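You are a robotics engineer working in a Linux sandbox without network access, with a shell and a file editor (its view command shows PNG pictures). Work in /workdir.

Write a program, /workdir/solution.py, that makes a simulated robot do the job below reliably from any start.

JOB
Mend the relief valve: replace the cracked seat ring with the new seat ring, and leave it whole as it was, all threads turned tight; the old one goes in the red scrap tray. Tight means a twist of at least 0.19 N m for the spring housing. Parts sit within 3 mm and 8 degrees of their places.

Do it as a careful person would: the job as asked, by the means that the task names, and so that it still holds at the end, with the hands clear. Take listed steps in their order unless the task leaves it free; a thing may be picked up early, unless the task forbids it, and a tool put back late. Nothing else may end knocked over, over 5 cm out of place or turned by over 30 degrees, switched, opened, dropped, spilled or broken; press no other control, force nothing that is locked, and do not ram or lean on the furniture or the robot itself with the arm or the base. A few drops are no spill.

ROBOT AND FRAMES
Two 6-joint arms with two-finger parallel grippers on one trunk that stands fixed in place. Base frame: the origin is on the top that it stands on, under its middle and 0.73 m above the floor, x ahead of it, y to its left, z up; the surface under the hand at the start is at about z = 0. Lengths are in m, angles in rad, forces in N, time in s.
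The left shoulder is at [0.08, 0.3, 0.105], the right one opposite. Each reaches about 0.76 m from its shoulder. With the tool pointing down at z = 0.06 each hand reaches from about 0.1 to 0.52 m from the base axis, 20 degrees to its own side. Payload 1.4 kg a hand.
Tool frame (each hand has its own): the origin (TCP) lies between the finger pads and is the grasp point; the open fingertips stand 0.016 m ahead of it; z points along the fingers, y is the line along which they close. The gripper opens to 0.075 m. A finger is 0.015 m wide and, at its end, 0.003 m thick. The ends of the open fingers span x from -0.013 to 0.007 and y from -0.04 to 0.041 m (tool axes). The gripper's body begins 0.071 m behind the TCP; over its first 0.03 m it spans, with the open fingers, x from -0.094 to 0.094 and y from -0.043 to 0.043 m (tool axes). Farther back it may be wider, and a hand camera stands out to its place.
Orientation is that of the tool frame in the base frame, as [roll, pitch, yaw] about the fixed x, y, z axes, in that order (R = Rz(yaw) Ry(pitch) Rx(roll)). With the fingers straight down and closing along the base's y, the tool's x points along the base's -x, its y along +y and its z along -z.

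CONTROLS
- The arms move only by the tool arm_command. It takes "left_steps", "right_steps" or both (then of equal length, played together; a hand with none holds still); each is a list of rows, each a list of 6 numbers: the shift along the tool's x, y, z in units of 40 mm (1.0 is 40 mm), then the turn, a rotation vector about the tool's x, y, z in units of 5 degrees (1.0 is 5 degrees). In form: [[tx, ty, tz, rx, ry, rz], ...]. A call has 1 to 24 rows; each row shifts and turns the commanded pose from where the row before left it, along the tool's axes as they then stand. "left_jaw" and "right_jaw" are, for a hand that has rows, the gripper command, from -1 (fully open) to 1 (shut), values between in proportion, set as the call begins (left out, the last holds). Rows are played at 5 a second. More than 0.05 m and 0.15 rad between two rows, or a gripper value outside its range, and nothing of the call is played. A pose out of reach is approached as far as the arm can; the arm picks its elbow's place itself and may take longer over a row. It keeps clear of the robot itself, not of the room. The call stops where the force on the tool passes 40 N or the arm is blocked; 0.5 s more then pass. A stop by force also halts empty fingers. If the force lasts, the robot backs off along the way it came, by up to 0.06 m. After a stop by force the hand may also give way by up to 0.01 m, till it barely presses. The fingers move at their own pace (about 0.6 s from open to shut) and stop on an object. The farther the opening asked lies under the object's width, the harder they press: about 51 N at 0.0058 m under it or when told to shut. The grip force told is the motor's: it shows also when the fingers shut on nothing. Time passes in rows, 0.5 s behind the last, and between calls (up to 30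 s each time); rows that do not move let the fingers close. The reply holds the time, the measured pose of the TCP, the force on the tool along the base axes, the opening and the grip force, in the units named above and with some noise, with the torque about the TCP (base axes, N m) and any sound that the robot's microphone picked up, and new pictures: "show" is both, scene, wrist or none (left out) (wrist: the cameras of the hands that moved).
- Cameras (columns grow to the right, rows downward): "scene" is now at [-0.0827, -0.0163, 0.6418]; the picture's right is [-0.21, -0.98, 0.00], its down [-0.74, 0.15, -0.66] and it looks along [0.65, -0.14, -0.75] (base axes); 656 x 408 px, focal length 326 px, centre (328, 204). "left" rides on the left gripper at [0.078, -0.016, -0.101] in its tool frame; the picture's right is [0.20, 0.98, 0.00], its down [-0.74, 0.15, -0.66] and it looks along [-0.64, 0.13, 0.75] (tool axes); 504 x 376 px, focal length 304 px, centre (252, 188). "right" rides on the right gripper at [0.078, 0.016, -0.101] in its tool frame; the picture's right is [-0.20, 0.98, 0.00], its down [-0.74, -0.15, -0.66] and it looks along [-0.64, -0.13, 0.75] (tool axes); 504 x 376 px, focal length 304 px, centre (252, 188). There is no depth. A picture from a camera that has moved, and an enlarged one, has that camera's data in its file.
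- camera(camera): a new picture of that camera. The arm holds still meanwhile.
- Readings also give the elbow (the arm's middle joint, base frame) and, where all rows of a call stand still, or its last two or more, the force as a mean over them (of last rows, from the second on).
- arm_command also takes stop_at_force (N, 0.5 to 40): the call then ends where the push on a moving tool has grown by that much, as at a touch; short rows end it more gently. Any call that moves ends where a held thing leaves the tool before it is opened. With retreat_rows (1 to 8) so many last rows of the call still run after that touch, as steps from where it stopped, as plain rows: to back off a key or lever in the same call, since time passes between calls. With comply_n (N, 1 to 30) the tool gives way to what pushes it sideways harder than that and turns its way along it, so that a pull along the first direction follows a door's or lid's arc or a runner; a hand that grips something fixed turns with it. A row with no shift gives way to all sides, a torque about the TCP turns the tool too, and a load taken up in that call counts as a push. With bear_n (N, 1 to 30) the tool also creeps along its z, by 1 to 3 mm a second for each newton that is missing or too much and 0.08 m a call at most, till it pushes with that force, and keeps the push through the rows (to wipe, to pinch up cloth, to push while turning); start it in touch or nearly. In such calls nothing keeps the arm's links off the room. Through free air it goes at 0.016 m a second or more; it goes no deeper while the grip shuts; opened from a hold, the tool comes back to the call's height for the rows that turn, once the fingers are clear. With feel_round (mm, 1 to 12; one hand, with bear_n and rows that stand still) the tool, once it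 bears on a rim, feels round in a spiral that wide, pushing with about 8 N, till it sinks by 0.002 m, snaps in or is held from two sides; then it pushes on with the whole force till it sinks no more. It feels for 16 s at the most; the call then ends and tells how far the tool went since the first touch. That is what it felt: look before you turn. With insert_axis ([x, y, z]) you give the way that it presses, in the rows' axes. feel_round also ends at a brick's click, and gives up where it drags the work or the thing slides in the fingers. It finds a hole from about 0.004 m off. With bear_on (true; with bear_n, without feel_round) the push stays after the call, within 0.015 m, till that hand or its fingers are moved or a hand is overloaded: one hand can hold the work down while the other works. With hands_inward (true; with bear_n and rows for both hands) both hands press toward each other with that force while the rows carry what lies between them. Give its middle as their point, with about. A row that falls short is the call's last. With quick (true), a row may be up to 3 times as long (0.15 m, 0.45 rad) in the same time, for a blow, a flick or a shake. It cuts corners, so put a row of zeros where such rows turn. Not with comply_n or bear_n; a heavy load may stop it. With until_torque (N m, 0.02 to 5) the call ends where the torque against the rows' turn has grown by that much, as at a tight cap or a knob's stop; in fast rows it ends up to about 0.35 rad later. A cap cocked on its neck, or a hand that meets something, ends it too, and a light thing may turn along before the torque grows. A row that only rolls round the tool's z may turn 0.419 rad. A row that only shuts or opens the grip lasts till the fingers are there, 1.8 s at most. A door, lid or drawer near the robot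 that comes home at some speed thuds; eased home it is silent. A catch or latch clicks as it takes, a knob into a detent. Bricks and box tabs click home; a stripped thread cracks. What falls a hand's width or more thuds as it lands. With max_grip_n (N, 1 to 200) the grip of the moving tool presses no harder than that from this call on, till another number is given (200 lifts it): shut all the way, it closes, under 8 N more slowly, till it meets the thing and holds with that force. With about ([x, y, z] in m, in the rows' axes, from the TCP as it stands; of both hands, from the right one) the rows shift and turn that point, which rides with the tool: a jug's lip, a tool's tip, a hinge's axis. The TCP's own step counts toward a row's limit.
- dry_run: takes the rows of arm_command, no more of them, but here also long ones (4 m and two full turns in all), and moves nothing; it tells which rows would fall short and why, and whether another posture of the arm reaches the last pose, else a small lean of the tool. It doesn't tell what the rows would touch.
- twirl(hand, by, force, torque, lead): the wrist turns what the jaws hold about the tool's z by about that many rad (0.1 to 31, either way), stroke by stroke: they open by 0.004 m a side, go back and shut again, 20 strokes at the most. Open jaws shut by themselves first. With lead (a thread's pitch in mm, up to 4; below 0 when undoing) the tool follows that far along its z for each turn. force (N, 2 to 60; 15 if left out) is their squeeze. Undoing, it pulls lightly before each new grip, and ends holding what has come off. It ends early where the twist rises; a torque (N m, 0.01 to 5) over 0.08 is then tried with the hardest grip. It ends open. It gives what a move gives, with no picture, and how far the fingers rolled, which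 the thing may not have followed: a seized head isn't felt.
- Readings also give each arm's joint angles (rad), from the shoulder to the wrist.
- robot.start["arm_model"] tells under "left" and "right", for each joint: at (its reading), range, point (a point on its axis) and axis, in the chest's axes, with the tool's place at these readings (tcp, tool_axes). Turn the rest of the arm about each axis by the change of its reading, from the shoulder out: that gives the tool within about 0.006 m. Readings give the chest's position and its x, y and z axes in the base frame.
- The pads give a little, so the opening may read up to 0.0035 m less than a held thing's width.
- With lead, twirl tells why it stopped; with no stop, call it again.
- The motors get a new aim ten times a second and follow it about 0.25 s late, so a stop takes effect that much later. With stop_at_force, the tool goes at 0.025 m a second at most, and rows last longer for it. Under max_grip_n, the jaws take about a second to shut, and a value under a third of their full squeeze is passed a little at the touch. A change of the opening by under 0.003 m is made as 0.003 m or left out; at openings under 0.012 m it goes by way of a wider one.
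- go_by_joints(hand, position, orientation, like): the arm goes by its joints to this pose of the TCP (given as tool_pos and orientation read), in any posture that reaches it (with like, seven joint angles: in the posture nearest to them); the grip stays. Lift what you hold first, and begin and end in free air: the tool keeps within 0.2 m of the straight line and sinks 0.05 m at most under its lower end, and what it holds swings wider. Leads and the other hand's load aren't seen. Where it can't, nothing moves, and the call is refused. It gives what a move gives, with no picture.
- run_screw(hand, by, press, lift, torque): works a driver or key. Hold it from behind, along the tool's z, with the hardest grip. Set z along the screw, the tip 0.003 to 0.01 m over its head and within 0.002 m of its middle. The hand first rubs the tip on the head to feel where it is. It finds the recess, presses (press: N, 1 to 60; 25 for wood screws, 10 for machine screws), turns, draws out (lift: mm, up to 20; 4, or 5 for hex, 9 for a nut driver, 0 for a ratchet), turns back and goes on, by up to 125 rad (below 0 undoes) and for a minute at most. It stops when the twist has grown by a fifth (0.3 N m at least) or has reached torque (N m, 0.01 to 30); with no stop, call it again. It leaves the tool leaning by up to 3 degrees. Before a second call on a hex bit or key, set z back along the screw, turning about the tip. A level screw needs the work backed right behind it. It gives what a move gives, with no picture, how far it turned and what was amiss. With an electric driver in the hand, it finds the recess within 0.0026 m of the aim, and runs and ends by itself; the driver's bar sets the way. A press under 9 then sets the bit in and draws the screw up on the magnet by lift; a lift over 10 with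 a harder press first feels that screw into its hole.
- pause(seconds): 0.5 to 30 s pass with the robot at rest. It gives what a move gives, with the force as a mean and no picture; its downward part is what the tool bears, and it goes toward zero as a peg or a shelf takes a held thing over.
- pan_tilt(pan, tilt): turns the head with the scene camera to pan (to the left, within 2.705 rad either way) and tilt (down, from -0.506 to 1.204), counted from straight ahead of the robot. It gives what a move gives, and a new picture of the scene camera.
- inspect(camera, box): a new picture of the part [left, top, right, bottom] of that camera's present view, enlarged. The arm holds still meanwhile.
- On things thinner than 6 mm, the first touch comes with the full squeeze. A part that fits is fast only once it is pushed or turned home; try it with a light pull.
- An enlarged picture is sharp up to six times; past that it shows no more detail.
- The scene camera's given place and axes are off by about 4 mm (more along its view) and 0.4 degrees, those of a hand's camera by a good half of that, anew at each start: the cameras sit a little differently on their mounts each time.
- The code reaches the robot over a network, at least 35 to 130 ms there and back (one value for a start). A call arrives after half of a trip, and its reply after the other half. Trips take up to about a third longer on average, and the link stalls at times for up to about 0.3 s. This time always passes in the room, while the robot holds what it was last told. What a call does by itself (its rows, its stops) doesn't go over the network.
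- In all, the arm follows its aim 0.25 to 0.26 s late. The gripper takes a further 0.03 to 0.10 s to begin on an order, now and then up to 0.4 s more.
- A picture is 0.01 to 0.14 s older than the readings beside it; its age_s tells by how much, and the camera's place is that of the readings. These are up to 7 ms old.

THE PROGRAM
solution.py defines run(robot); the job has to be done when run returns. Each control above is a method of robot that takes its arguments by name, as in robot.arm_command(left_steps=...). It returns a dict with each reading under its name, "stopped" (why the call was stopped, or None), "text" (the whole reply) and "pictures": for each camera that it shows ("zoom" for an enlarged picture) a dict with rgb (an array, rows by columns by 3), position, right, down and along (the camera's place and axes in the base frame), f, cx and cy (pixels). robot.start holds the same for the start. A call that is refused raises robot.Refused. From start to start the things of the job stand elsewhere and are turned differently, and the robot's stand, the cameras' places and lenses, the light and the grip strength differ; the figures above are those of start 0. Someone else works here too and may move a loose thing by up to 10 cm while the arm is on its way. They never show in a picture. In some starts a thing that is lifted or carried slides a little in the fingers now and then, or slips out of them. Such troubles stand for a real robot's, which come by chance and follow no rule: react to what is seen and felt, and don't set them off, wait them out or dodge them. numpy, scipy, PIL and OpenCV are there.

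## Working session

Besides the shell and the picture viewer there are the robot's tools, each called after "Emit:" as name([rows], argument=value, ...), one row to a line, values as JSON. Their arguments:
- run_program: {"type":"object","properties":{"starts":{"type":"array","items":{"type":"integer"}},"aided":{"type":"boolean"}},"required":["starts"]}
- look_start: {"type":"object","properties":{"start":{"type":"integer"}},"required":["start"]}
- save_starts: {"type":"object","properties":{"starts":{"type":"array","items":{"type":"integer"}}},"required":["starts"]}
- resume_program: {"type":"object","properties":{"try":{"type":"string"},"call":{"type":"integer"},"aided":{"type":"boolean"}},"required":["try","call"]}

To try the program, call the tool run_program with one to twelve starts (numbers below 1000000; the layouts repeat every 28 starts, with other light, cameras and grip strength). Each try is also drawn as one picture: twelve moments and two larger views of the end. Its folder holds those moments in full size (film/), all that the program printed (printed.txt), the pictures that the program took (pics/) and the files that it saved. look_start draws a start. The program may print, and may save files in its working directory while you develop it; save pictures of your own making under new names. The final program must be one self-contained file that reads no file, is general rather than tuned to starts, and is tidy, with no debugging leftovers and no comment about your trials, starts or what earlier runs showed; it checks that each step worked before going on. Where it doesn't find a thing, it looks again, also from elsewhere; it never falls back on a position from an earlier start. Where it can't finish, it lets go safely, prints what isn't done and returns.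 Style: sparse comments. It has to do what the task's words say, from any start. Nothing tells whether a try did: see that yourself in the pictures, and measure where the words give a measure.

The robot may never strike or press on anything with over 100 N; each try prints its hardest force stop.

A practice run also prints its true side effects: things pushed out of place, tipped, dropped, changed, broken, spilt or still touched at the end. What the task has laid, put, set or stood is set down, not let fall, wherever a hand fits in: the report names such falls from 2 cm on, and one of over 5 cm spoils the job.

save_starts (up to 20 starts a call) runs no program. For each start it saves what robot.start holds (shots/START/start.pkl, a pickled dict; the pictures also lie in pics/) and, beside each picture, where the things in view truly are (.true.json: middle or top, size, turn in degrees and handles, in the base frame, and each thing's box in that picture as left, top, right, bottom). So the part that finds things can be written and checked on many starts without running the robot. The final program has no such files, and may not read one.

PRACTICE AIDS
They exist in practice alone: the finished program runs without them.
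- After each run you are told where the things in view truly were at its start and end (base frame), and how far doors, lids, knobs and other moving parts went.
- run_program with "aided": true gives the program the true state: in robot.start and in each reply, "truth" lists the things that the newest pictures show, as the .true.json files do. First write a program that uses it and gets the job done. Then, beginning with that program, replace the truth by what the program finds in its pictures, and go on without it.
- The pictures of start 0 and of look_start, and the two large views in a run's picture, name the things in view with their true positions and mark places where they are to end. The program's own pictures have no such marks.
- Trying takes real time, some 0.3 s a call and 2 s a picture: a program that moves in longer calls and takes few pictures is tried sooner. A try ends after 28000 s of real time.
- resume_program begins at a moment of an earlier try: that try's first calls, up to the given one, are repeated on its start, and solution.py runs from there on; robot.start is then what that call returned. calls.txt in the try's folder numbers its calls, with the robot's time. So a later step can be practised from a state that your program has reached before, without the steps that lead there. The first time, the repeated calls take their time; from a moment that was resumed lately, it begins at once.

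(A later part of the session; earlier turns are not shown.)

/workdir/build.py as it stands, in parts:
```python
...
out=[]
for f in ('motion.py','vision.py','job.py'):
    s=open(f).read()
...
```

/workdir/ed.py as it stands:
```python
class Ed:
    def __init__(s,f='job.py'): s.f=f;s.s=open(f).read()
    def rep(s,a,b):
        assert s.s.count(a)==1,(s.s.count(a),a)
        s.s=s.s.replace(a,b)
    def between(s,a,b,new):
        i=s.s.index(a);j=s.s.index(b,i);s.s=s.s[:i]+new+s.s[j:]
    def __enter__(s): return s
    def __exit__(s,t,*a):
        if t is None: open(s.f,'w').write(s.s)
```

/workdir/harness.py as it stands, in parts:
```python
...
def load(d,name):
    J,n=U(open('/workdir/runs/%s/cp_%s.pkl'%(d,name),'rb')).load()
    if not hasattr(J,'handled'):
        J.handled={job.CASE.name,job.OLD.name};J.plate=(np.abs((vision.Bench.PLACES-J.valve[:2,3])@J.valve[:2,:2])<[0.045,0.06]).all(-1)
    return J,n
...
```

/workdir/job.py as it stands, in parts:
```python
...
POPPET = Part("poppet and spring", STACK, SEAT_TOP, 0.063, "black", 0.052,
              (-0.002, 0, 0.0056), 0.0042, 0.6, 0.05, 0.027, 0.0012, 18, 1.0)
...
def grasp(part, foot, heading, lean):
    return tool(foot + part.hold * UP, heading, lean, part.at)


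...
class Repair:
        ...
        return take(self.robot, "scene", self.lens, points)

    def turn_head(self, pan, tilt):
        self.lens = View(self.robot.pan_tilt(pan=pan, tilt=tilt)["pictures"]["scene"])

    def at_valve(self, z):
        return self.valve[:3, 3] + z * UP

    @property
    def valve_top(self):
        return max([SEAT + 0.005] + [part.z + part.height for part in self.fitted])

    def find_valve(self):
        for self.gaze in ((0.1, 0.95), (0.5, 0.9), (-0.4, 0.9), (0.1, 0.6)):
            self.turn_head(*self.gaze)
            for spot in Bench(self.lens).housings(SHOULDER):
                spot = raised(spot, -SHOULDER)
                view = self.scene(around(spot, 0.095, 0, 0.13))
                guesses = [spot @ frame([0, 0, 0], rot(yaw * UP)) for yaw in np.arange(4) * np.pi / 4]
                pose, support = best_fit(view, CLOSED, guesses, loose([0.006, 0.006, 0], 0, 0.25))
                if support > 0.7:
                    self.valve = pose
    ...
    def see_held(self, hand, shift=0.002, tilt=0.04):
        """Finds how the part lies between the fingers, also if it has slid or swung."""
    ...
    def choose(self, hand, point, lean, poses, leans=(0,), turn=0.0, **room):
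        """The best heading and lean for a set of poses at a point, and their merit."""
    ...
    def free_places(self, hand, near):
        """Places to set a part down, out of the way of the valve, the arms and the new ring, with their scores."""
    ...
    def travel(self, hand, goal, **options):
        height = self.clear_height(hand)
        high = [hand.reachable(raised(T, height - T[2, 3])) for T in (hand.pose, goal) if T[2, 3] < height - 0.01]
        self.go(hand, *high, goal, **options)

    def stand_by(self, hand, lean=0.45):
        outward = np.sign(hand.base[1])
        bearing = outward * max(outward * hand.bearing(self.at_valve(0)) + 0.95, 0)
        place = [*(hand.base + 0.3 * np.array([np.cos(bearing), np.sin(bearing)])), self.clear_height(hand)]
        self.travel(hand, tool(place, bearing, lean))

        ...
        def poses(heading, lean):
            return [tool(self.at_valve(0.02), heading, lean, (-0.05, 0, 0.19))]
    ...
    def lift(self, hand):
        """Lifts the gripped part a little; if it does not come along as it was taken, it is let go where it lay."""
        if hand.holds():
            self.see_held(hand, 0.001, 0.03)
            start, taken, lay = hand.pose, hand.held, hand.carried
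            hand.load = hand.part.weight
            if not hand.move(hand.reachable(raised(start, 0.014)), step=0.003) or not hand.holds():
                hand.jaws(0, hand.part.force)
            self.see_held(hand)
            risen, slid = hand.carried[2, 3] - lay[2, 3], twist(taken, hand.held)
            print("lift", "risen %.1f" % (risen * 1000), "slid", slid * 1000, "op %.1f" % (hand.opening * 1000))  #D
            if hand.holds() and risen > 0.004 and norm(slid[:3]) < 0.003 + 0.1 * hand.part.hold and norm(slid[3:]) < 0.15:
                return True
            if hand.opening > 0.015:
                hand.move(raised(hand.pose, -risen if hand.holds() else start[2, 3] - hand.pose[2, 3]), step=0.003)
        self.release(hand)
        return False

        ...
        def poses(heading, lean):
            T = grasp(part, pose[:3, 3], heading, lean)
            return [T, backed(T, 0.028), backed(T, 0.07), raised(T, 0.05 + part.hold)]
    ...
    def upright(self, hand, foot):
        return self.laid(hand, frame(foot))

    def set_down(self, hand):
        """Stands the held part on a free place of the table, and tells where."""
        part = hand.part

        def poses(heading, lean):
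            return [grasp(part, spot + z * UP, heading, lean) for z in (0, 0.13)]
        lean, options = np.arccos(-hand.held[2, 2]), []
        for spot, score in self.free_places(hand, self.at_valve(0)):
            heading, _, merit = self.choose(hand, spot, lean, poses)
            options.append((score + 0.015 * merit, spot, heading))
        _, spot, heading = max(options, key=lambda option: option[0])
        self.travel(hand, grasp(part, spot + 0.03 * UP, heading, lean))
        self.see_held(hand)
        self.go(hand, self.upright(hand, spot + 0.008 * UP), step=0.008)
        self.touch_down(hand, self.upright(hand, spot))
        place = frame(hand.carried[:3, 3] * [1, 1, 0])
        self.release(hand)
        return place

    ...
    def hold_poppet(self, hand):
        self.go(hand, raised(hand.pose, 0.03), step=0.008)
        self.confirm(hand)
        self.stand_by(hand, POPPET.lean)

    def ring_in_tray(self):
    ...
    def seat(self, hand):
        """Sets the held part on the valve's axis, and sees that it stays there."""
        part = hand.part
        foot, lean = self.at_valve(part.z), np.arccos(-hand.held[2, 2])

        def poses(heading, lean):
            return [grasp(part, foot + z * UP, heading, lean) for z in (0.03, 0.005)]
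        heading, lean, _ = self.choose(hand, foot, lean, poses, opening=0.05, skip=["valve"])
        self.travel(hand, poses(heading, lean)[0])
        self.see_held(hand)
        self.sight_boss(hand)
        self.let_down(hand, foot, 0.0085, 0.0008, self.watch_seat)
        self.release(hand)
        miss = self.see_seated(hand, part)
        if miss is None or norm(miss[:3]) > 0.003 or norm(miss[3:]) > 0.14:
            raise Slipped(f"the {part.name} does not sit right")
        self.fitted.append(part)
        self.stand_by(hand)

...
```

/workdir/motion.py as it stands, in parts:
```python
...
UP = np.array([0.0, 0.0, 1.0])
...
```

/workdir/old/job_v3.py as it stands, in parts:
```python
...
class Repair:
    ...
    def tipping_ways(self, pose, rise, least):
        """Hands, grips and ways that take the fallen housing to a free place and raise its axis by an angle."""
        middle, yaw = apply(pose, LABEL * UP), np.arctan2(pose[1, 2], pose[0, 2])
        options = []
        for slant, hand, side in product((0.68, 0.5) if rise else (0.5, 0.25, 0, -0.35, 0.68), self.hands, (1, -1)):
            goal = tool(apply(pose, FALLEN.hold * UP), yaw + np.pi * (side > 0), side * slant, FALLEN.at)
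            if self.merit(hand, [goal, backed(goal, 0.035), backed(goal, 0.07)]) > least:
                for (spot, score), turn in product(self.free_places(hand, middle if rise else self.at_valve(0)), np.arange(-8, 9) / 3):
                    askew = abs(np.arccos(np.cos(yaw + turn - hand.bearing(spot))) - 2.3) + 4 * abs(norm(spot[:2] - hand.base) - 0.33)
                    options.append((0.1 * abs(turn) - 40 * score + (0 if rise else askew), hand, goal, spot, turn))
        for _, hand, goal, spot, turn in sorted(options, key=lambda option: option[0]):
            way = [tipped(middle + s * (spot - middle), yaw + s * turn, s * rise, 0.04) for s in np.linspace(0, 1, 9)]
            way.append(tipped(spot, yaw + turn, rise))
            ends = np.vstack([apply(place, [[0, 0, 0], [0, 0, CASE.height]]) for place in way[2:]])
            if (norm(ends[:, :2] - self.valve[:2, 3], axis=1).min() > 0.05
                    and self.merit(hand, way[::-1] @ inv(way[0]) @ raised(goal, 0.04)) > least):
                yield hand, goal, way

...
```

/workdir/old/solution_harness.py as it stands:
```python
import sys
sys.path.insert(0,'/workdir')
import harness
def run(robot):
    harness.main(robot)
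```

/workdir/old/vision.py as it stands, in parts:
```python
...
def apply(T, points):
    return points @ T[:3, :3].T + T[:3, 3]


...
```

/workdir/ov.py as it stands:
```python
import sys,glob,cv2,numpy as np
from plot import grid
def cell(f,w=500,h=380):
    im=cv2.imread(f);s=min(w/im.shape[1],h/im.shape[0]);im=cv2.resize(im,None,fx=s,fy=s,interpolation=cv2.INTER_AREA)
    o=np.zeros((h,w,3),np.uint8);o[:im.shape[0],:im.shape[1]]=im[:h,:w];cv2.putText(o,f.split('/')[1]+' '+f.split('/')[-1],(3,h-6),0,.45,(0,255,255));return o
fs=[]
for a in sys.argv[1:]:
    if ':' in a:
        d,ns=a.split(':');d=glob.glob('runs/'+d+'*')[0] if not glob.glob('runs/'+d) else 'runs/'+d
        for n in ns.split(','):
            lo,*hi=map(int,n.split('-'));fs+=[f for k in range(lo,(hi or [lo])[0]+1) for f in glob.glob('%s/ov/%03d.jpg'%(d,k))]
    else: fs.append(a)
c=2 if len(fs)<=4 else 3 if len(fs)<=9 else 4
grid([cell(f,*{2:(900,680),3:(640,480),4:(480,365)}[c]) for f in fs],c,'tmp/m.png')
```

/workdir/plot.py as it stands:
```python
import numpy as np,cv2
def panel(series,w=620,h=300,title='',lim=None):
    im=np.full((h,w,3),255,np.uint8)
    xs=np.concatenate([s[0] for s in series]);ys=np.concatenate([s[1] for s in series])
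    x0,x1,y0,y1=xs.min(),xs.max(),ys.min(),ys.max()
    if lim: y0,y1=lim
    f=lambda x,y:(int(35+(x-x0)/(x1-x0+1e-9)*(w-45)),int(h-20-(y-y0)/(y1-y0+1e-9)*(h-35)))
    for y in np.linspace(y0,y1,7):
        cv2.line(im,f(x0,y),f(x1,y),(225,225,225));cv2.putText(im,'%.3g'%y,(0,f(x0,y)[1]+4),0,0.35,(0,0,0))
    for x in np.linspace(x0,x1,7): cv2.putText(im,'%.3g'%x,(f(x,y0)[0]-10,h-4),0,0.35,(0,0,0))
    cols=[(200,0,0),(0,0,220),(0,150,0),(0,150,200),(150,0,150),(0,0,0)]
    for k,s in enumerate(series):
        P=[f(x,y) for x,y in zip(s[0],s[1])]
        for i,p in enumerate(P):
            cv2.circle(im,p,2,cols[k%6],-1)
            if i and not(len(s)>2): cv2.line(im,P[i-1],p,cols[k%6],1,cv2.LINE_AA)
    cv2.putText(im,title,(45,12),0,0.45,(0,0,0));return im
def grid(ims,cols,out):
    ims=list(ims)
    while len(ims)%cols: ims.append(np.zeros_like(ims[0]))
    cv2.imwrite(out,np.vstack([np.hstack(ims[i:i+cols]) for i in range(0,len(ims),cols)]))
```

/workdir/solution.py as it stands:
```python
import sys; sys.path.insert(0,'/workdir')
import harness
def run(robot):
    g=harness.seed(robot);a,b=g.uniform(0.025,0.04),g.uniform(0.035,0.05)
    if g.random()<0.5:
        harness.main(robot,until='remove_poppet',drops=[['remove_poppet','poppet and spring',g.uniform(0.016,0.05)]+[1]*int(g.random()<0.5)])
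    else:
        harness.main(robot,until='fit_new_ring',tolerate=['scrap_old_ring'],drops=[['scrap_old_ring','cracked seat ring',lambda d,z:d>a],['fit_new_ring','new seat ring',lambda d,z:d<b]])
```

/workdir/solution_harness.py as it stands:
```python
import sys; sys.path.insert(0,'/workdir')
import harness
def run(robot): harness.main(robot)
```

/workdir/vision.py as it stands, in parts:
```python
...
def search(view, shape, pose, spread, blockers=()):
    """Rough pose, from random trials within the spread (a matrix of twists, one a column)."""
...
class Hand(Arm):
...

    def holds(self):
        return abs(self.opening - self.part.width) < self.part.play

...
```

```bash
cd /workdir && python ov.py 047_start38:47-52 && python - <<'E'
import pickle,numpy as np
np.set_printoptions(precision=1,suppress=True,linewidth=170)
import sys; sys.path.insert(0,'.')
M=pickle.load(open('runs/047_start38/mot.pkl','rb'))
for m in M:
    if 216<=m['n']<=241: print(m['n'],m['h'],m['pose'][:3,3]*1e3,'q',(m['q']*1e3).round(0),'aim-q',((m['aims'][0]-m['q'])*1e3).round(0),'F',m['F'])
E
```

```text
216 right [413.5  44.8 150.1] q [ 786.  777.  656. 1281. 1745.  395.] aim-q [ -4.  39. -15.  15.  17.   9.] F [-8.4, -8.8, -5.0]
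217 right [417.4  45.8  91.3] q [ 783.  710. 1013.  991. 1748.  397.] aim-q [-10.  -3.  22.  -9.  13.   7.] F [7.2, 7.9, 3.5]
219 right [437.2  53.1  57. ] q [ 765.  796. 1003.  906. 1740.  378.] aim-q [-11.  38. -10.  -0.  -0.  -3.] F [-6.3, -5.6, -1.5]
221 right [447.8  58.5  28.5] q [ 759.  869.  986.  854. 1741.  369.] aim-q [-13.  31.  -6.  -3.  10.  -2.] F [-7.6, -7.0, -1.5]
223 right [445.6  58.6  28.1] q [ 765.  874.  977.  869. 1751.  368.] aim-q [-6. 24. 10.  3. 18.  1.] F [-5.0, -5.4, -0.7]
224 right [446.6  55.6  25.5] q [ 766.  878.  979.  871. 1771.  369.] aim-q [-7. 29.  7.  7. 19.  0.] F [-4.5, -5.0, -0.1]
225 right [447.5  54.7  23.5] q [ 767.  883.  978.  870. 1781.  367.] aim-q [-8. 27.  9. -2. 20.  2.] F [-1.8, -2.3, 0.7]
226 right [448.5  54.1  23.3] q [ 765.  883.  979.  867. 1781.  367.] aim-q [-6. 31.  7.  1. 24.  2.] F [1.9, 3.2, 1.7]
227 right [447.6  54.8  22.8] q [ 766.  884.  979.  867. 1779.  368.] aim-q [-7. 32.  7. -1. 14.  1.] F [-0.8, -2.0, 1.0]
228 right [448.7  54.1  20. ] q [ 766.  891.  977.  865. 1786.  367.] aim-q [-7. 27.  9.  1. 22.  2.] F [-4.4, -5.0, 0.5]
229 right [446.7  53.5  19.7] q [ 768.  891.  977.  874. 1785.  368.] aim-q [-9. 13.  9.  5. 14.  1.] F [-6.0, -6.8, -1.7]
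230 right [449.5  54.5  20.5] q [ 767.  890.  977.  862. 1792.  368.] aim-q [-8. 13.  9. -1. 21.  1.] F [-3.0, -3.3, -0.4]
231 right [449.3  53.2  20.2] q [ 766.  890.  979.  865. 1794.  368.] aim-q [-7. 13.  7. 15. 12.  1.] F [1.9, 1.5, 1.1]
232 right [448.5  53.7  19.9] q [ 768.  889.  981.  864. 1794.  367.] aim-q [-9. 14.  5. 18.  2.  1.] F [-0.2, 0.1, -1.5]
233 right [449.   53.2  19.8] q [ 767.  890.  979.  865. 1794.  368.] aim-q [-8. 11.  8. 16. 11.  0.] F [-1.2, -1.7, 0.0]
234 right [449.   53.2  19.9] q [ 767.  889.  981.  864. 1794.  368.] aim-q [-8. 14.  5. 20. 12.  1.] F [1.3, 1.0, 1.3]
235 right [448.9  53.1  20. ] q [ 767.  889.  981.  865. 1794.  368.] aim-q [-8. 14.  5. 20. 12.  1.] F [0.6, 0.1, -1.3]
236 right [448.9  53.1  19.9] q [ 767.  889.  981.  864. 1794.  368.] aim-q [-8. 13.  6. 21. 12.  0.] F [0.7, 1.0, -0.4]
237 right [450.2  57.2  27.6] q [ 769.  888.  956.  875. 1789.  367.] aim-q [ -2.   1.  25. -11.   5.   1.] F [7.3, 6.6, 0.6]
238 right [449.4  58.5  26.9] q [ 772.  889.  956.  873. 1789.  368.] aim-q [-5. -0. 25. -9.  5.  0.] F [-0.2, -0.3, -0.1]
240 right [449.5  61.9  45.5] q [ 775.  885.  893.  928. 1786.  367.] aim-q [ -4. -13.  -1.   9.   3.   1.] F [-0.1, -1.0, -2.6]
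```

View /workdir/tmp/m.png

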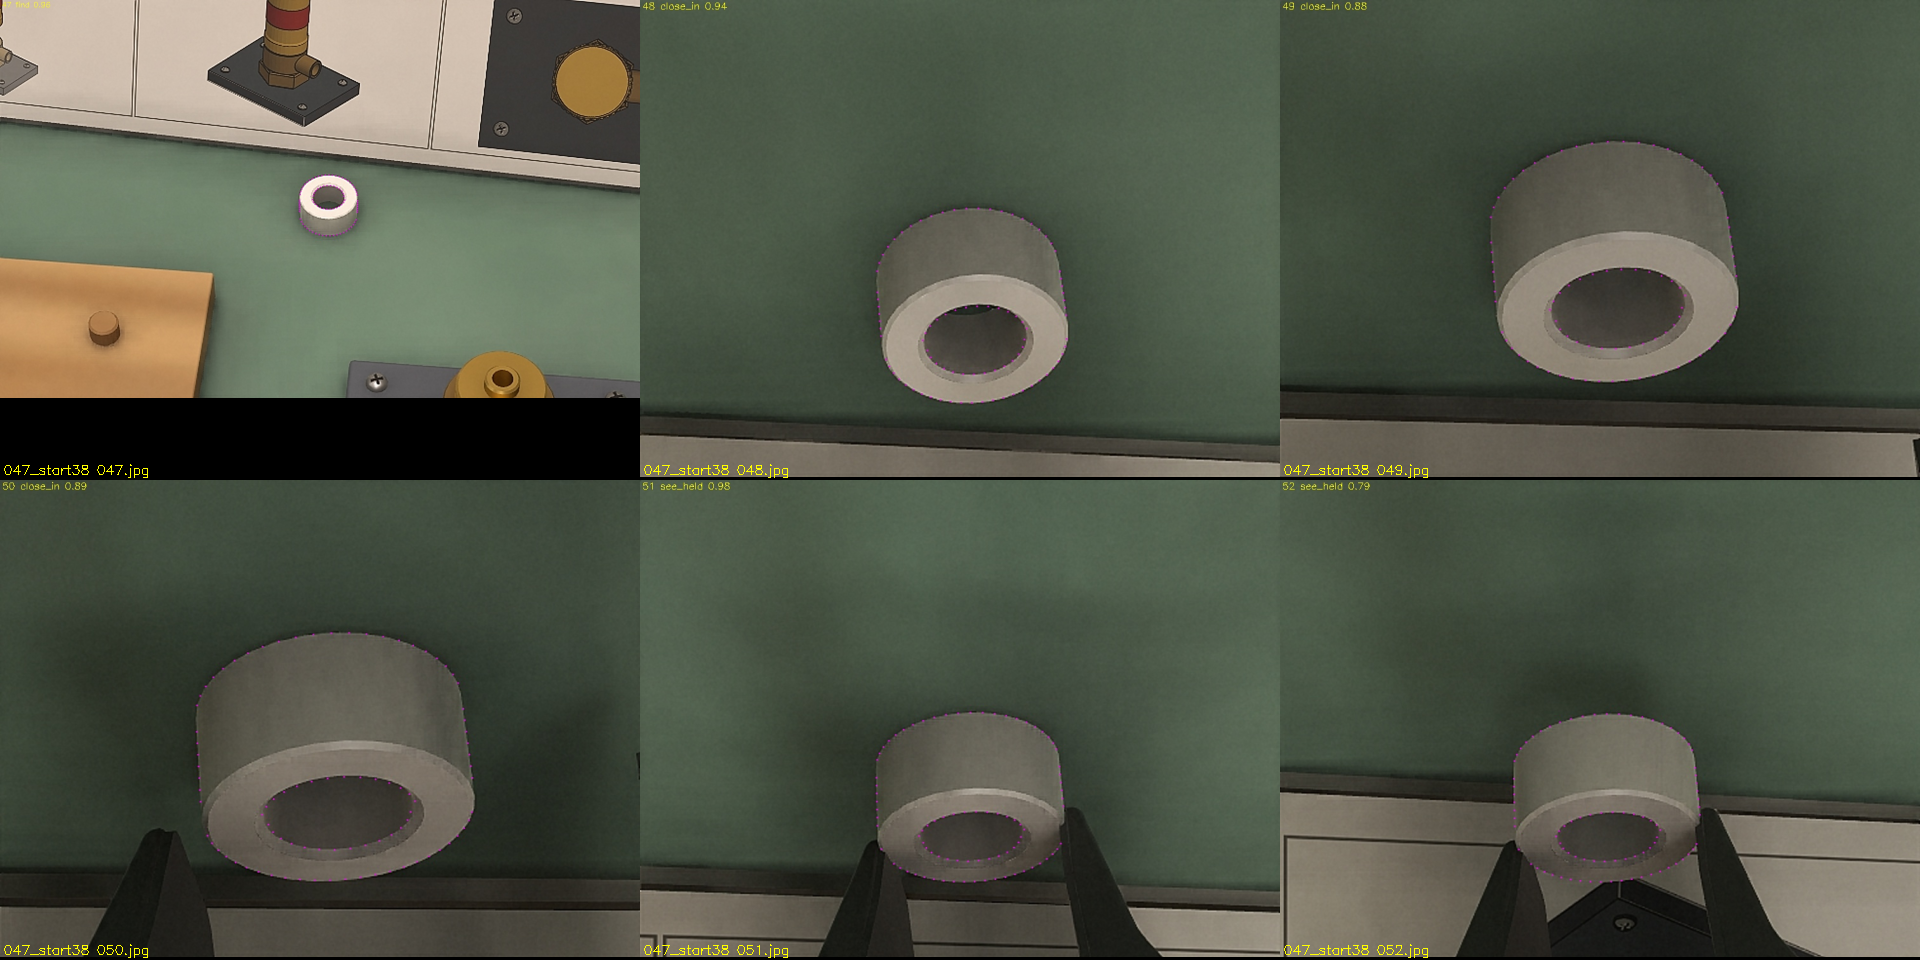

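```bash
cd /workdir && python - <<'E'
import pickle,numpy as np
np.set_printoptions(precision=1,suppress=True,linewidth=170)
import sys; sys.path.insert(0,'.')
M=pickle.load(open('runs/047_start38/mot.pkl','rb'))
for m in M:
    if (176<=m['n']<=204 or 240<=m['n']<=300) and m['h']=='right': print(m['n'],m['pose'][:3,3]*1e3,'dq',((m['q']-m['q0'])*1e3).round(0),'aim-q',((m['aims'][0]-m['q'])*1e3).round(0),'F',m['F'])
E
```

```text
177 [ 355.  -340.9  139.2] dq [-0.  0. -0. -0. -0. -0.] aim-q [  8.  28. -32.  24.  14.  -8.] F [-2.9, 0.2, -2.3]
179 [372.6  17.2 141.4] dq [  915.   813. -1089.   476.   178.   590.] aim-q [ -3.  47. -62.  45.   2.   4.] F [-5.9, -5.5, -4.4]
180 [376.   18.   89.2] dq [  -4.  -42.  281. -242.   -1.    0.] aim-q [ -7.  -0.  -2.   8. -12.  -7.] F [5.9, 7.1, 1.8]
182 [390.   17.2  48.6] dq [ -22.   51.   78. -125.   -2.  -16.] aim-q [ -4.  30. -13.  10. -15.  -9.] F [-2.4, -1.0, 0.6]
184 [396.9  21.7  24.2] dq [ -3.  42.  28. -75.   0.  -4.] aim-q [-10.  31.  -2.   4. -18. -13.] F [-3.9, -3.3, 1.0]
186 [395.9  21.7  24.6] dq [ 4. -2.  1.  2.  5.  0.] aim-q [-3. 24. -1. 10. -4. -0.] F [-1.5, -0.5, 0.1]
187 [397.4  20.4  24.1] dq [-1.  2. -1.  0.  8.  1.] aim-q [-2. 26. -0. -0.  3. -1.] F [0.5, 0.1, 1.1]
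188 [397.3  20.8  23. ] dq [-0. -0.  5. -7. -3.  1.] aim-q [ -2.  30.  -5.   7. -12.  -2.] F [2.7, 3.9, 1.7]
189 [395.2  19.1  20.3] dq [ 1.  6. -1. 10.  2.  0.] aim-q [-3. 25. -5.  4. -6. -2.] F [-3.8, -4.3, -1.4]
190 [397.4  21.1  21.5] dq [ -0.  -2.   0. -12.  -1.  -1.] aim-q [-3. 13. -5. -3. -4. -1.] F [2.1, 2.1, 0.2]
191 [396.2  20.   20.6] dq [ 0.  2. -0.  7. -0. -0.] aim-q [-3. 28. -5.  9. -4. -1.] F [-3.5, -2.8, -0.3]
192 [394.8  19.9  18.8] dq [  2.  -5.  16. -12.   1.   2.] aim-q [ -2.   5. -16.  12.  -1.  -2.] F [3.8, 4.0, 0.6]
193 [395.   19.3  19.3] dq [-1. -2.  1.  0. -0. -1.] aim-q [ -1.   7. -17.  12.  -1.  -1.] F [1.6, 2.2, -0.4]
195 [394.3  18.7  35.1] dq [  1. -28. -14.  28.   2.  -0.] aim-q [ -1.   6. -38.  32.  -2.   0.] F [0.9, 0.2, -2.2]
197 [393.3  17.7 144.9] dq [  -0.   47. -521.  455.   -1.   -3.] aim-q [  0.  60. -86.  58.   1.   3.] F [-7.5, -7.6, -4.9]
198 [349.4  -6.3 143.6] dq [  23. -289.  475. -218. -102. -339.] aim-q [  13. -133.  181.  -38. -102. -266.] F [7.9, 7.1, 3.3]
199 [349.6  -7.  142.6] dq [-0.  1.  2.  0.  3.  2.] aim-q [  13. -134.  179.  -39. -105. -267.] F [-2.5, -2.9, -2.0]
200 [349.5  -6.9 142.7] dq [ 0. -0. -0.  0.  0.  0.] aim-q [  13. -134.  180.  -39. -105. -268.] F [-0.6, -1.7, -2.2]
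201 [349.5  -6.9 142.7] dq [-0.  0. -1.  1. -0.  0.] aim-q [ 0. -0.  1. -1.  0. -0.] F [-0.5, -0.6, -0.2]
202 [349.1  -6.  142.9] dq [ 1. -2.  2. -4. -4. -3.] aim-q [-1.  2. -3.  4.  4.  3.] F [-0.7, -0.8, -1.2]
203 [349.1  -6.  143. ] dq [-0. -0. -0.  0. -0.  1.] aim-q [-1.  2. -2.  4.  5.  2.] F [0.7, 0.7, -1.8]
204 [ 361.6 -338.9  141.4] dq [-913. -567.  708. -278. -102. -235.] aim-q [ -2. -17.  19.  -2.  14.  -2.] F [0.8, 0.4, 1.5]
240 [449.5  61.9  45.5] dq [  4.  -4. -62.  54.  -3.  -0.] aim-q [ -4. -13.  -1.   9.   3.   1.] F [-0.1, -1.0, -2.6]
242 [447.2  66.1 153.5] dq [   8.   25. -457.  332.    0.   -1.] aim-q [ -3.   9.  42. -15.  10.   1.] F [4.2, 4.2, 2.2]
243 [318.5 -23.2 146.9] dq [  17. -742. 1145. -348. -236. -398.] aim-q [ 0. -2.  8.  3.  2.  6.] F [5.0, 4.6, 3.1]
244 [319.9 -24.8 114.9] dq [  -4.    1.  125. -125.    5.    6.] aim-q [-4. 22.  9.  0. 12. 11.] F [0.3, 1.0, 2.2]
247 [319.8 -20.5 100.1] dq [ 13.  -1.  67. -85.  16. -13.] aim-q [ 3. 24.  8. -6. 26.  3.] F [0.3, -0.8, 2.3]
250 [320.1 -20.9 100.3] dq [ 2. -2.  3. -1. -1. -1.] aim-q [-2. 25. -3. 11. 18.  1.] F [0.2, -0.1, 1.3]
251 [320.5 -20.6 100.4] dq [ 1.  0.  0. -2.  4.  1.] aim-q [-3. 28. -3.  3. 21.  1.] F [0.2, -0.7, 0.5]
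252 [321.7 -21.6  99.9] dq [-0.  2. -0. -0.  8. -2.] aim-q [-3. 30. -3.  2. 20.  3.] F [-1.8, -1.5, 0.1]
253 [321.3 -22.5  96.2] dq [-1.  9.  1.  3.  0.  1.] aim-q [-2. 25. -4. 10. 23.  2.] F [-5.5, -5.7, -2.5]
254 [321.6 -22.9  96.5] dq [ 0. -1. -0.  1.  3. -1.] aim-q [-2. 14. -3.  1. 20.  3.] F [0.6, -0.5, -1.0]
255 [321.8 -22.1  96.8] dq [ 1.  1. -2. -1. -0. -0.] aim-q [-4. 12. -1. -9. 13.  3.] F [0.0, -0.8, -0.8]
256 [322.7 -22.7  96.9] dq [-1. -1.  2. -2.  3. -1.] aim-q [-2. 14. -3.  3. 20.  5.] F [1.6, 1.0, 0.1]
259 [321.2 -21.4  96.5] dq [ 2. -2.  3. -0. -5. -5.] aim-q [-2.  2. -3. 13.  5.  5.] F [2.1, 1.7, -1.3]
260 [322.4 -22.2  96.7] dq [-2. -1.  1. -2.  3. -3.] aim-q [ 1.  2. -3.  3. 14.  8.] F [-1.3, -0.9, -2.2]
261 [321.5 -21.3  98.7] dq [ 1. -5. -0.  0. -6.  1.] aim-q [-0.  6. -3. 13. 10.  6.] F [2.2, 1.4, 0.2]
262 [321.4 -21.7  98.1] dq [ 1.  1. -0.  2.  4. -1.] aim-q [-1. 21. -3. 12. 17.  7.] F [-0.1, 0.0, 0.7]
263 [322.  -22.2  98.2] dq [-1. -0. -0.  0.  3. -1.] aim-q [-1. 23. -3.  3. 18.  7.] F [-0.5, -1.0, 0.3]
264 [321.6 -21.8  98.2] dq [ 2.  0. -0. -0.  1.  1.] aim-q [-2. 25. -3.  3. 17.  6.] F [-0.2, -0.5, 0.2]
265 [322.4 -22.5  97.9] dq [-3.  1.  1. -1. -1. -1.] aim-q [ 1. 28. -4.  4. 22.  7.] F [-1.5, -2.1, 0.5]
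266 [321.7 -21.9  97.5] dq [ 1.  1. -1.  1. -3.  1.] aim-q [-1. 28. -3.  2. 14.  6.] F [-4.7, -2.7, -2.1]
267 [321.5 -21.7  97.6] dq [ 2.  0. -0.  0.  4.  0.] aim-q [-3. 30. -3.  3. 20.  6.] F [-0.4, -0.2, 1.0]
268 [322.3 -22.4  95.7] dq [-0.  5.  0. -0.  5. -0.] aim-q [-2. 27. -3.  3. 20.  6.] F [-1.1, -2.5, 0.7]
271 [321.1 -21.9  97.2] dq [ 2. -5.  5.  0. -5. -1.] aim-q [-2.  6. -5. 12.  4.  1.] F [1.7, 0.9, -0.3]
272 [321.5 -22.1  96.7] dq [ 0.  2. -2.  1.  4.  0.] aim-q [-2. 16. -3.  0. 11.  1.] F [-1.6, -1.2, -1.1]
273 [321.7 -22.1  97.2] dq [-0. -2.  1. -2. -0. -0.] aim-q [-2.  5. -4.  2. 13.  1.] F [1.9, 1.4, -1.6]
274 [322.  -22.2  96.9] dq [-1.  1.  0. -1. -1. -3.] aim-q [-1. 19. -4.  2. 16.  3.] F [-0.8, -0.7, 1.0]
277 [321.3 -22.2  97. ] dq [ 1. -4.  4.  0. -0. -1.] aim-q [-1.  4. -4. 11. 10.  1.] F [1.7, 1.2, -0.9]
278 [321.6 -22.2  96.7] dq [ 0.  2. -1.  0.  1. -2.] aim-q [-1. 16. -3.  0. 11.  2.] F [-2.0, -3.1, -1.2]
279 [321.2 -21.8  97.1] dq [ 1. -1.  0. -0.  0.  1.] aim-q [-2.  4. -3.  1. 12.  1.] F [0.5, -0.2, -2.0]
280 [321.3 -21.5  97. ] dq [ 0. -0.  1. -2.  0.  0.] aim-q [-2. 19. -4.  3. 16.  1.] F [1.6, 0.9, -0.2]
281 [321.3 -21.5  96.8] dq [-0.  1. -1.  1.  0. -0.] aim-q [-2. 19. -3.  0. 18.  1.] F [-0.3, 0.3, -0.3]
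282 [321.7 -21.9  96.9] dq [ 1.  0. -0.  0.  5. -1.] aim-q [-3. 21. -3.  1. 15.  2.] F [-0.2, -0.9, -0.1]
283 [321.7 -21.8  96.9] dq [ 0.  0. -0. -0.  0.  0.] aim-q [-3. 22. -3.  1. 18.  2.] F [0.1, -1.3, 0.9]
284 [321.7 -21.6  96.7] dq [ 0.  1. -0. -0.  0.  0.] aim-q [-4. 23. -2.  1. 19.  1.] F [-0.6, -3.8, -0.4]
285 [322.7 -22.2  97.4] dq [-2. -1. -0. -1.  1. -1.] aim-q [-1. 11. -2.  2. 20.  2.] F [-0.6, -0.2, -2.6]
286 [322.  -22.4  96.6] dq [-0.  1.  1.  1. -3. -3.] aim-q [-1. 25. -3. 11. 14.  5.] F [-0.9, -0.8, 0.0]
287 [321.5 -21.2  91.5] dq [ 2. 13.  1. -4. -4. -3.] aim-q [-2. 38. -1.  4.  4.  3.] F [-1.9, -2.0, 1.4]
290 [322.  -19.7  91.3] dq [ 3.  6. -5.  3.  0. -8.] aim-q [ -3.  31.   5. -19.   2.   8.] F [-0.7, -0.2, 2.5]
293 [321.4 -20.3 103.6] dq [-13. -56.  34. -32. -37. -10.] aim-q [-7. -4. 16. -9.  3.  2.] F [3.3, 3.7, 2.0]
296 [318.8 -20.1 102.4] dq [ 5. -1.  4.  5. 14. -2.] aim-q [-5. 29. -4. 13. 15.  2.] F [-0.8, -0.9, 0.3]
297 [320.6 -21.2 100.7] dq [-2.  6. -1. -0.  8.  0.] aim-q [-3. 27. -3.  2. 20.  2.] F [-4.3, -4.8, -0.9]
298 [320.5 -21.2  98.8] dq [3. 5. 0. 0. 6. 0.] aim-q [-6. 28. -3. 13. 17.  2.] F [-0.4, 0.0, 0.2]
299 [320.1 -21.6  97.7] dq [ 0.  3. -0.  3.  0. -1.] aim-q [-6. 28. -3. 10. 23.  2.] F [-3.9, -5.2, -2.0]
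300 [321.6 -23.3  95.1] dq [-2.  7. -0.  1.  9. -0.] aim-q [-4. 23. -3.  1. 18.  3.] F [-2.8, -3.0, -0.8]
```

```bash
cd /workdir && python - <<'E'
import pickle,numpy as np,glob,re
np.set_printoptions(precision=1,suppress=True,linewidth=170)
D=[]
for f in sorted(glob.glob('runs/03[68]_start*/mot.pkl')+glob.glob('runs/041_start*/mot.pkl')):
    M=pickle.load(open(f,'rb'))
    for i,m in enumerate(M[:-1]):
        n=M[i+1]
        if m['free'] is True and n['free'] is None and n['h']==m['h'] and np.allclose(m['want'],m['q0'],atol=1e-9) and n['op']<m['op']-0.003:
            prev=[p for p in M[:i] if p['h']==m['h']][-1]
            D.append((f.split('/')[1],m['n'],m['h'],(m['q']-m['q0'])*1e3,(m['pose'][:3,3]-prev['pose'][:3,3])*1e3,n['op']))
A=np.array([d[4] for d in D]);print(len(D),np.percentile(np.linalg.norm(A,axis=1),[50,80,90,95,99,100]))
for d in sorted(D,key=lambda d:-np.linalg.norm(d[4]))[:12]: print(d[0],d[1],d[2],d[3].round(0),d[4],'%.1f'%(d[5]*1e3))
E
grep -h "held" runs/03[68]_start*/log.txt | awk '{print}' | head -0
python - <<'E'
import glob,re,numpy as np
np.set_printoptions(precision=1,suppress=True,linewidth=170)
import sys; sys.path.insert(0,'/workdir')
res={}
for f in sorted(glob.glob('/workdir/runs/03[68]_start*/log.txt')+glob.glob('/workdir/runs/041_start*/log.txt')):
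    step=None;last=None
    for l in open(f):
        if '== ' in l: step=l.split('== ')[1].strip()
        m=re.search(r'held \[(.*?)\] axis \[(.*?)\] op (\S+)',l)
        if m: last=(np.array(m.group(1).split(),float),np.array(m.group(2).split(),float),float(m.group(3)))
        if ' lift risen' in l and last:
            p,a,op=last
            at,hold={'remove_housing':((-2,0,0),80),'fit_housing':((-2,0,0),80),'remove_poppet':((-2,0,5.6),4.2)}.get(step,((0,0,12),7.8))
            res.setdefault(step,[]).append((p+hold*a-np.array(at),op,f.split('/')[-2]))
for k,v in res.items():
    A=np.array([x[0] for x in v]);n=np.linalg.norm(A,axis=1)
    print(k,len(v),'mean',A.mean(0),'sd',A.std(0),'pct',np.percentile(n,[50,90,100]),[ (x[2],x[0],x[1]) for x in sorted(v,key=lambda x:-np.linalg.norm(x[0]))[:2]])
E
```

```text
117 [0.4 0.8 1.  1.3 1.9 1.9]
036_start6 267 left [ 4.  1. -3.  2. -0.  3.] [-1.3 -1.3  0.5] 44.5
036_start8 141 right [-1. -1. -3.  5.  0.  0.] [ 0.6 -0.3  1.7] 24.2
036_start3 112 right [-2.  2. -0. -1.  3.  1.] [ 1.5 -0.7 -0.9] 27.0
038_start2 68 right [-0.  0.  6. -4. -2.  1.] [-0.5  0.1 -1.6] 44.9
038_start120 93 left [-3.  3.  0. -0. -0.  1.] [ 0.8  0.7 -1. ] 31.4
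038_start0 122 right [-3.  0. -0. -0.  2. -1.] [ 1.1 -0.9  0. ] 23.5
038_start120 148 right [-2. -2.  2.  1. -1. -1.] [ 0.7 -0.9  0.8] 23.8
036_start9 70 right [ 4. -2.  1. -0.  2.  1.] [-1.   0.7  0.4] 43.4
038_start0 71 right [ 1.  1.  3. -0.  1.  0.] [-0.4 -0.3 -1.1] 43.5
036_start4 68 right [ 1.  1.  3. -2.  1.  1.] [-0.3 -0.  -1.2] 43.6
036_start10 68 right [-1.  1.  2. -0. -4. -1.] [-0.5 -0.  -1.1] 44.4
038_start59 257 left [-1. -0. -1.  2. -1.  0.] [0.6 0.8 0.4] 43.5
remove_housing 33 mean [-0.5  0.1 -2.1] sd [1.  0.3 1.1] pct [2.5 3.6 4.2] [('038_start0', array([-0.8,  0.1, -4.1]), 43.5), ('036_start4', array([ 0.1,  0.4, -3.9]), 43.6)]
remove_poppet 32 mean [ 0.1 -0.1 -0.8] sd [1.9 0.3 2.2] pct [ 1.8  2.6 13.7] [('038_start89', array([ 9.6, -0.3,  9.7]), 26.8), ('038_start120', array([-1. , -0.6, -3.2]), 27.1)]
scrap_old_ring 37 mean [-0.3 -0.   1.1] sd [1.1 0.1 2.6] pct [ 1.3  2.5 15.1] [('041_start10', array([ 3.7,  0.1, 14.6]), 0.0), ('041_start0', array([ 1.4, -0.2,  6.4]), 23.8)]
fit_new_ring 39 mean [0.  0.  0.7] sd [1.  0.1 1. ] pct [1.4 2.3 3.1] [('041_start0', array([2.9, 0.3, 1.1]), 23.5), ('041_start12', array([1.7, 0.1, 2.4]), 24.0)]
fit_housing 22 mean [-0.1 -0.   0.2] sd [3.1 0.3 2.5] pct [ 1.1  2.4 17.6] [('038_start57', array([13.8,  0.1, 11. ]), 43.2), ('038_start88', array([-1.9,  0.1, -2.2]), 43.3)]
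```

```bash
cd /workdir && cp job.py old/job_v4a.py && cp vision.py old/vision_v4a.py && python - <<'E'
from ed import Ed
with Ed('job.py') as e:
    e.rep('''        if hand.holds():
            self.see_held(hand, 0.001, 0.03)
            start, taken''','''        self.see_held(hand, 0.001, 0.03)
        aside, _, ahead = apply(hand.held, hand.part.hold * UP) - hand.part.at
        if hand.holds() and max(abs(aside), ahead) < 0.005:
            start, taken''')
    e.rep('''        self.stand_by(hand, POPPET.lean)
''','''        self.stand_by(hand, hand.lean)
''')
    e.rep('''        lean, options = np.arccos(-hand.held[2, 2]), []
        for spot, score in self.free_places(hand, self.at_valve(0)):
            heading, _, merit = self.choose(hand, spot, lean, poses)''','''        options = []
        for spot, score in self.free_places(hand, self.at_valve(0)):
            heading, _, merit = self.choose(hand, spot, hand.lean, poses)''')
    e.rep('''        self.travel(hand, grasp(part, spot + 0.03 * UP, heading, lean))''','''        self.travel(hand, grasp(part, spot + 0.03 * UP, heading, hand.lean))''')
    e.rep('''        part = hand.part
        foot, lean = self.at_valve(part.z), np.arccos(-hand.held[2, 2])
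''','''        part, foot = hand.part, self.at_valve(hand.part.z)
''')
    e.rep('''self.choose(hand, foot, lean, poses, opening=0.05, skip=["valve"])
        self.travel(hand, poses(heading, lean)[0])
        self.see_held''','''self.choose(hand, foot, hand.lean, poses, opening=0.05, skip=["valve"])
        self.travel(hand, poses(heading, lean)[0])
        self.see_held''')
with Ed('vision.py') as e:
    e.rep('''    def holds(self):''','''    @property
    def lean(self):
        """The lean of the tool at which the held part is upright."""
        return np.arccos(-self.held[2, 2])

    def holds(self):''')
E
cp solution_harness.py solution.py; python -c "import job"
```

```text
(no output)
```

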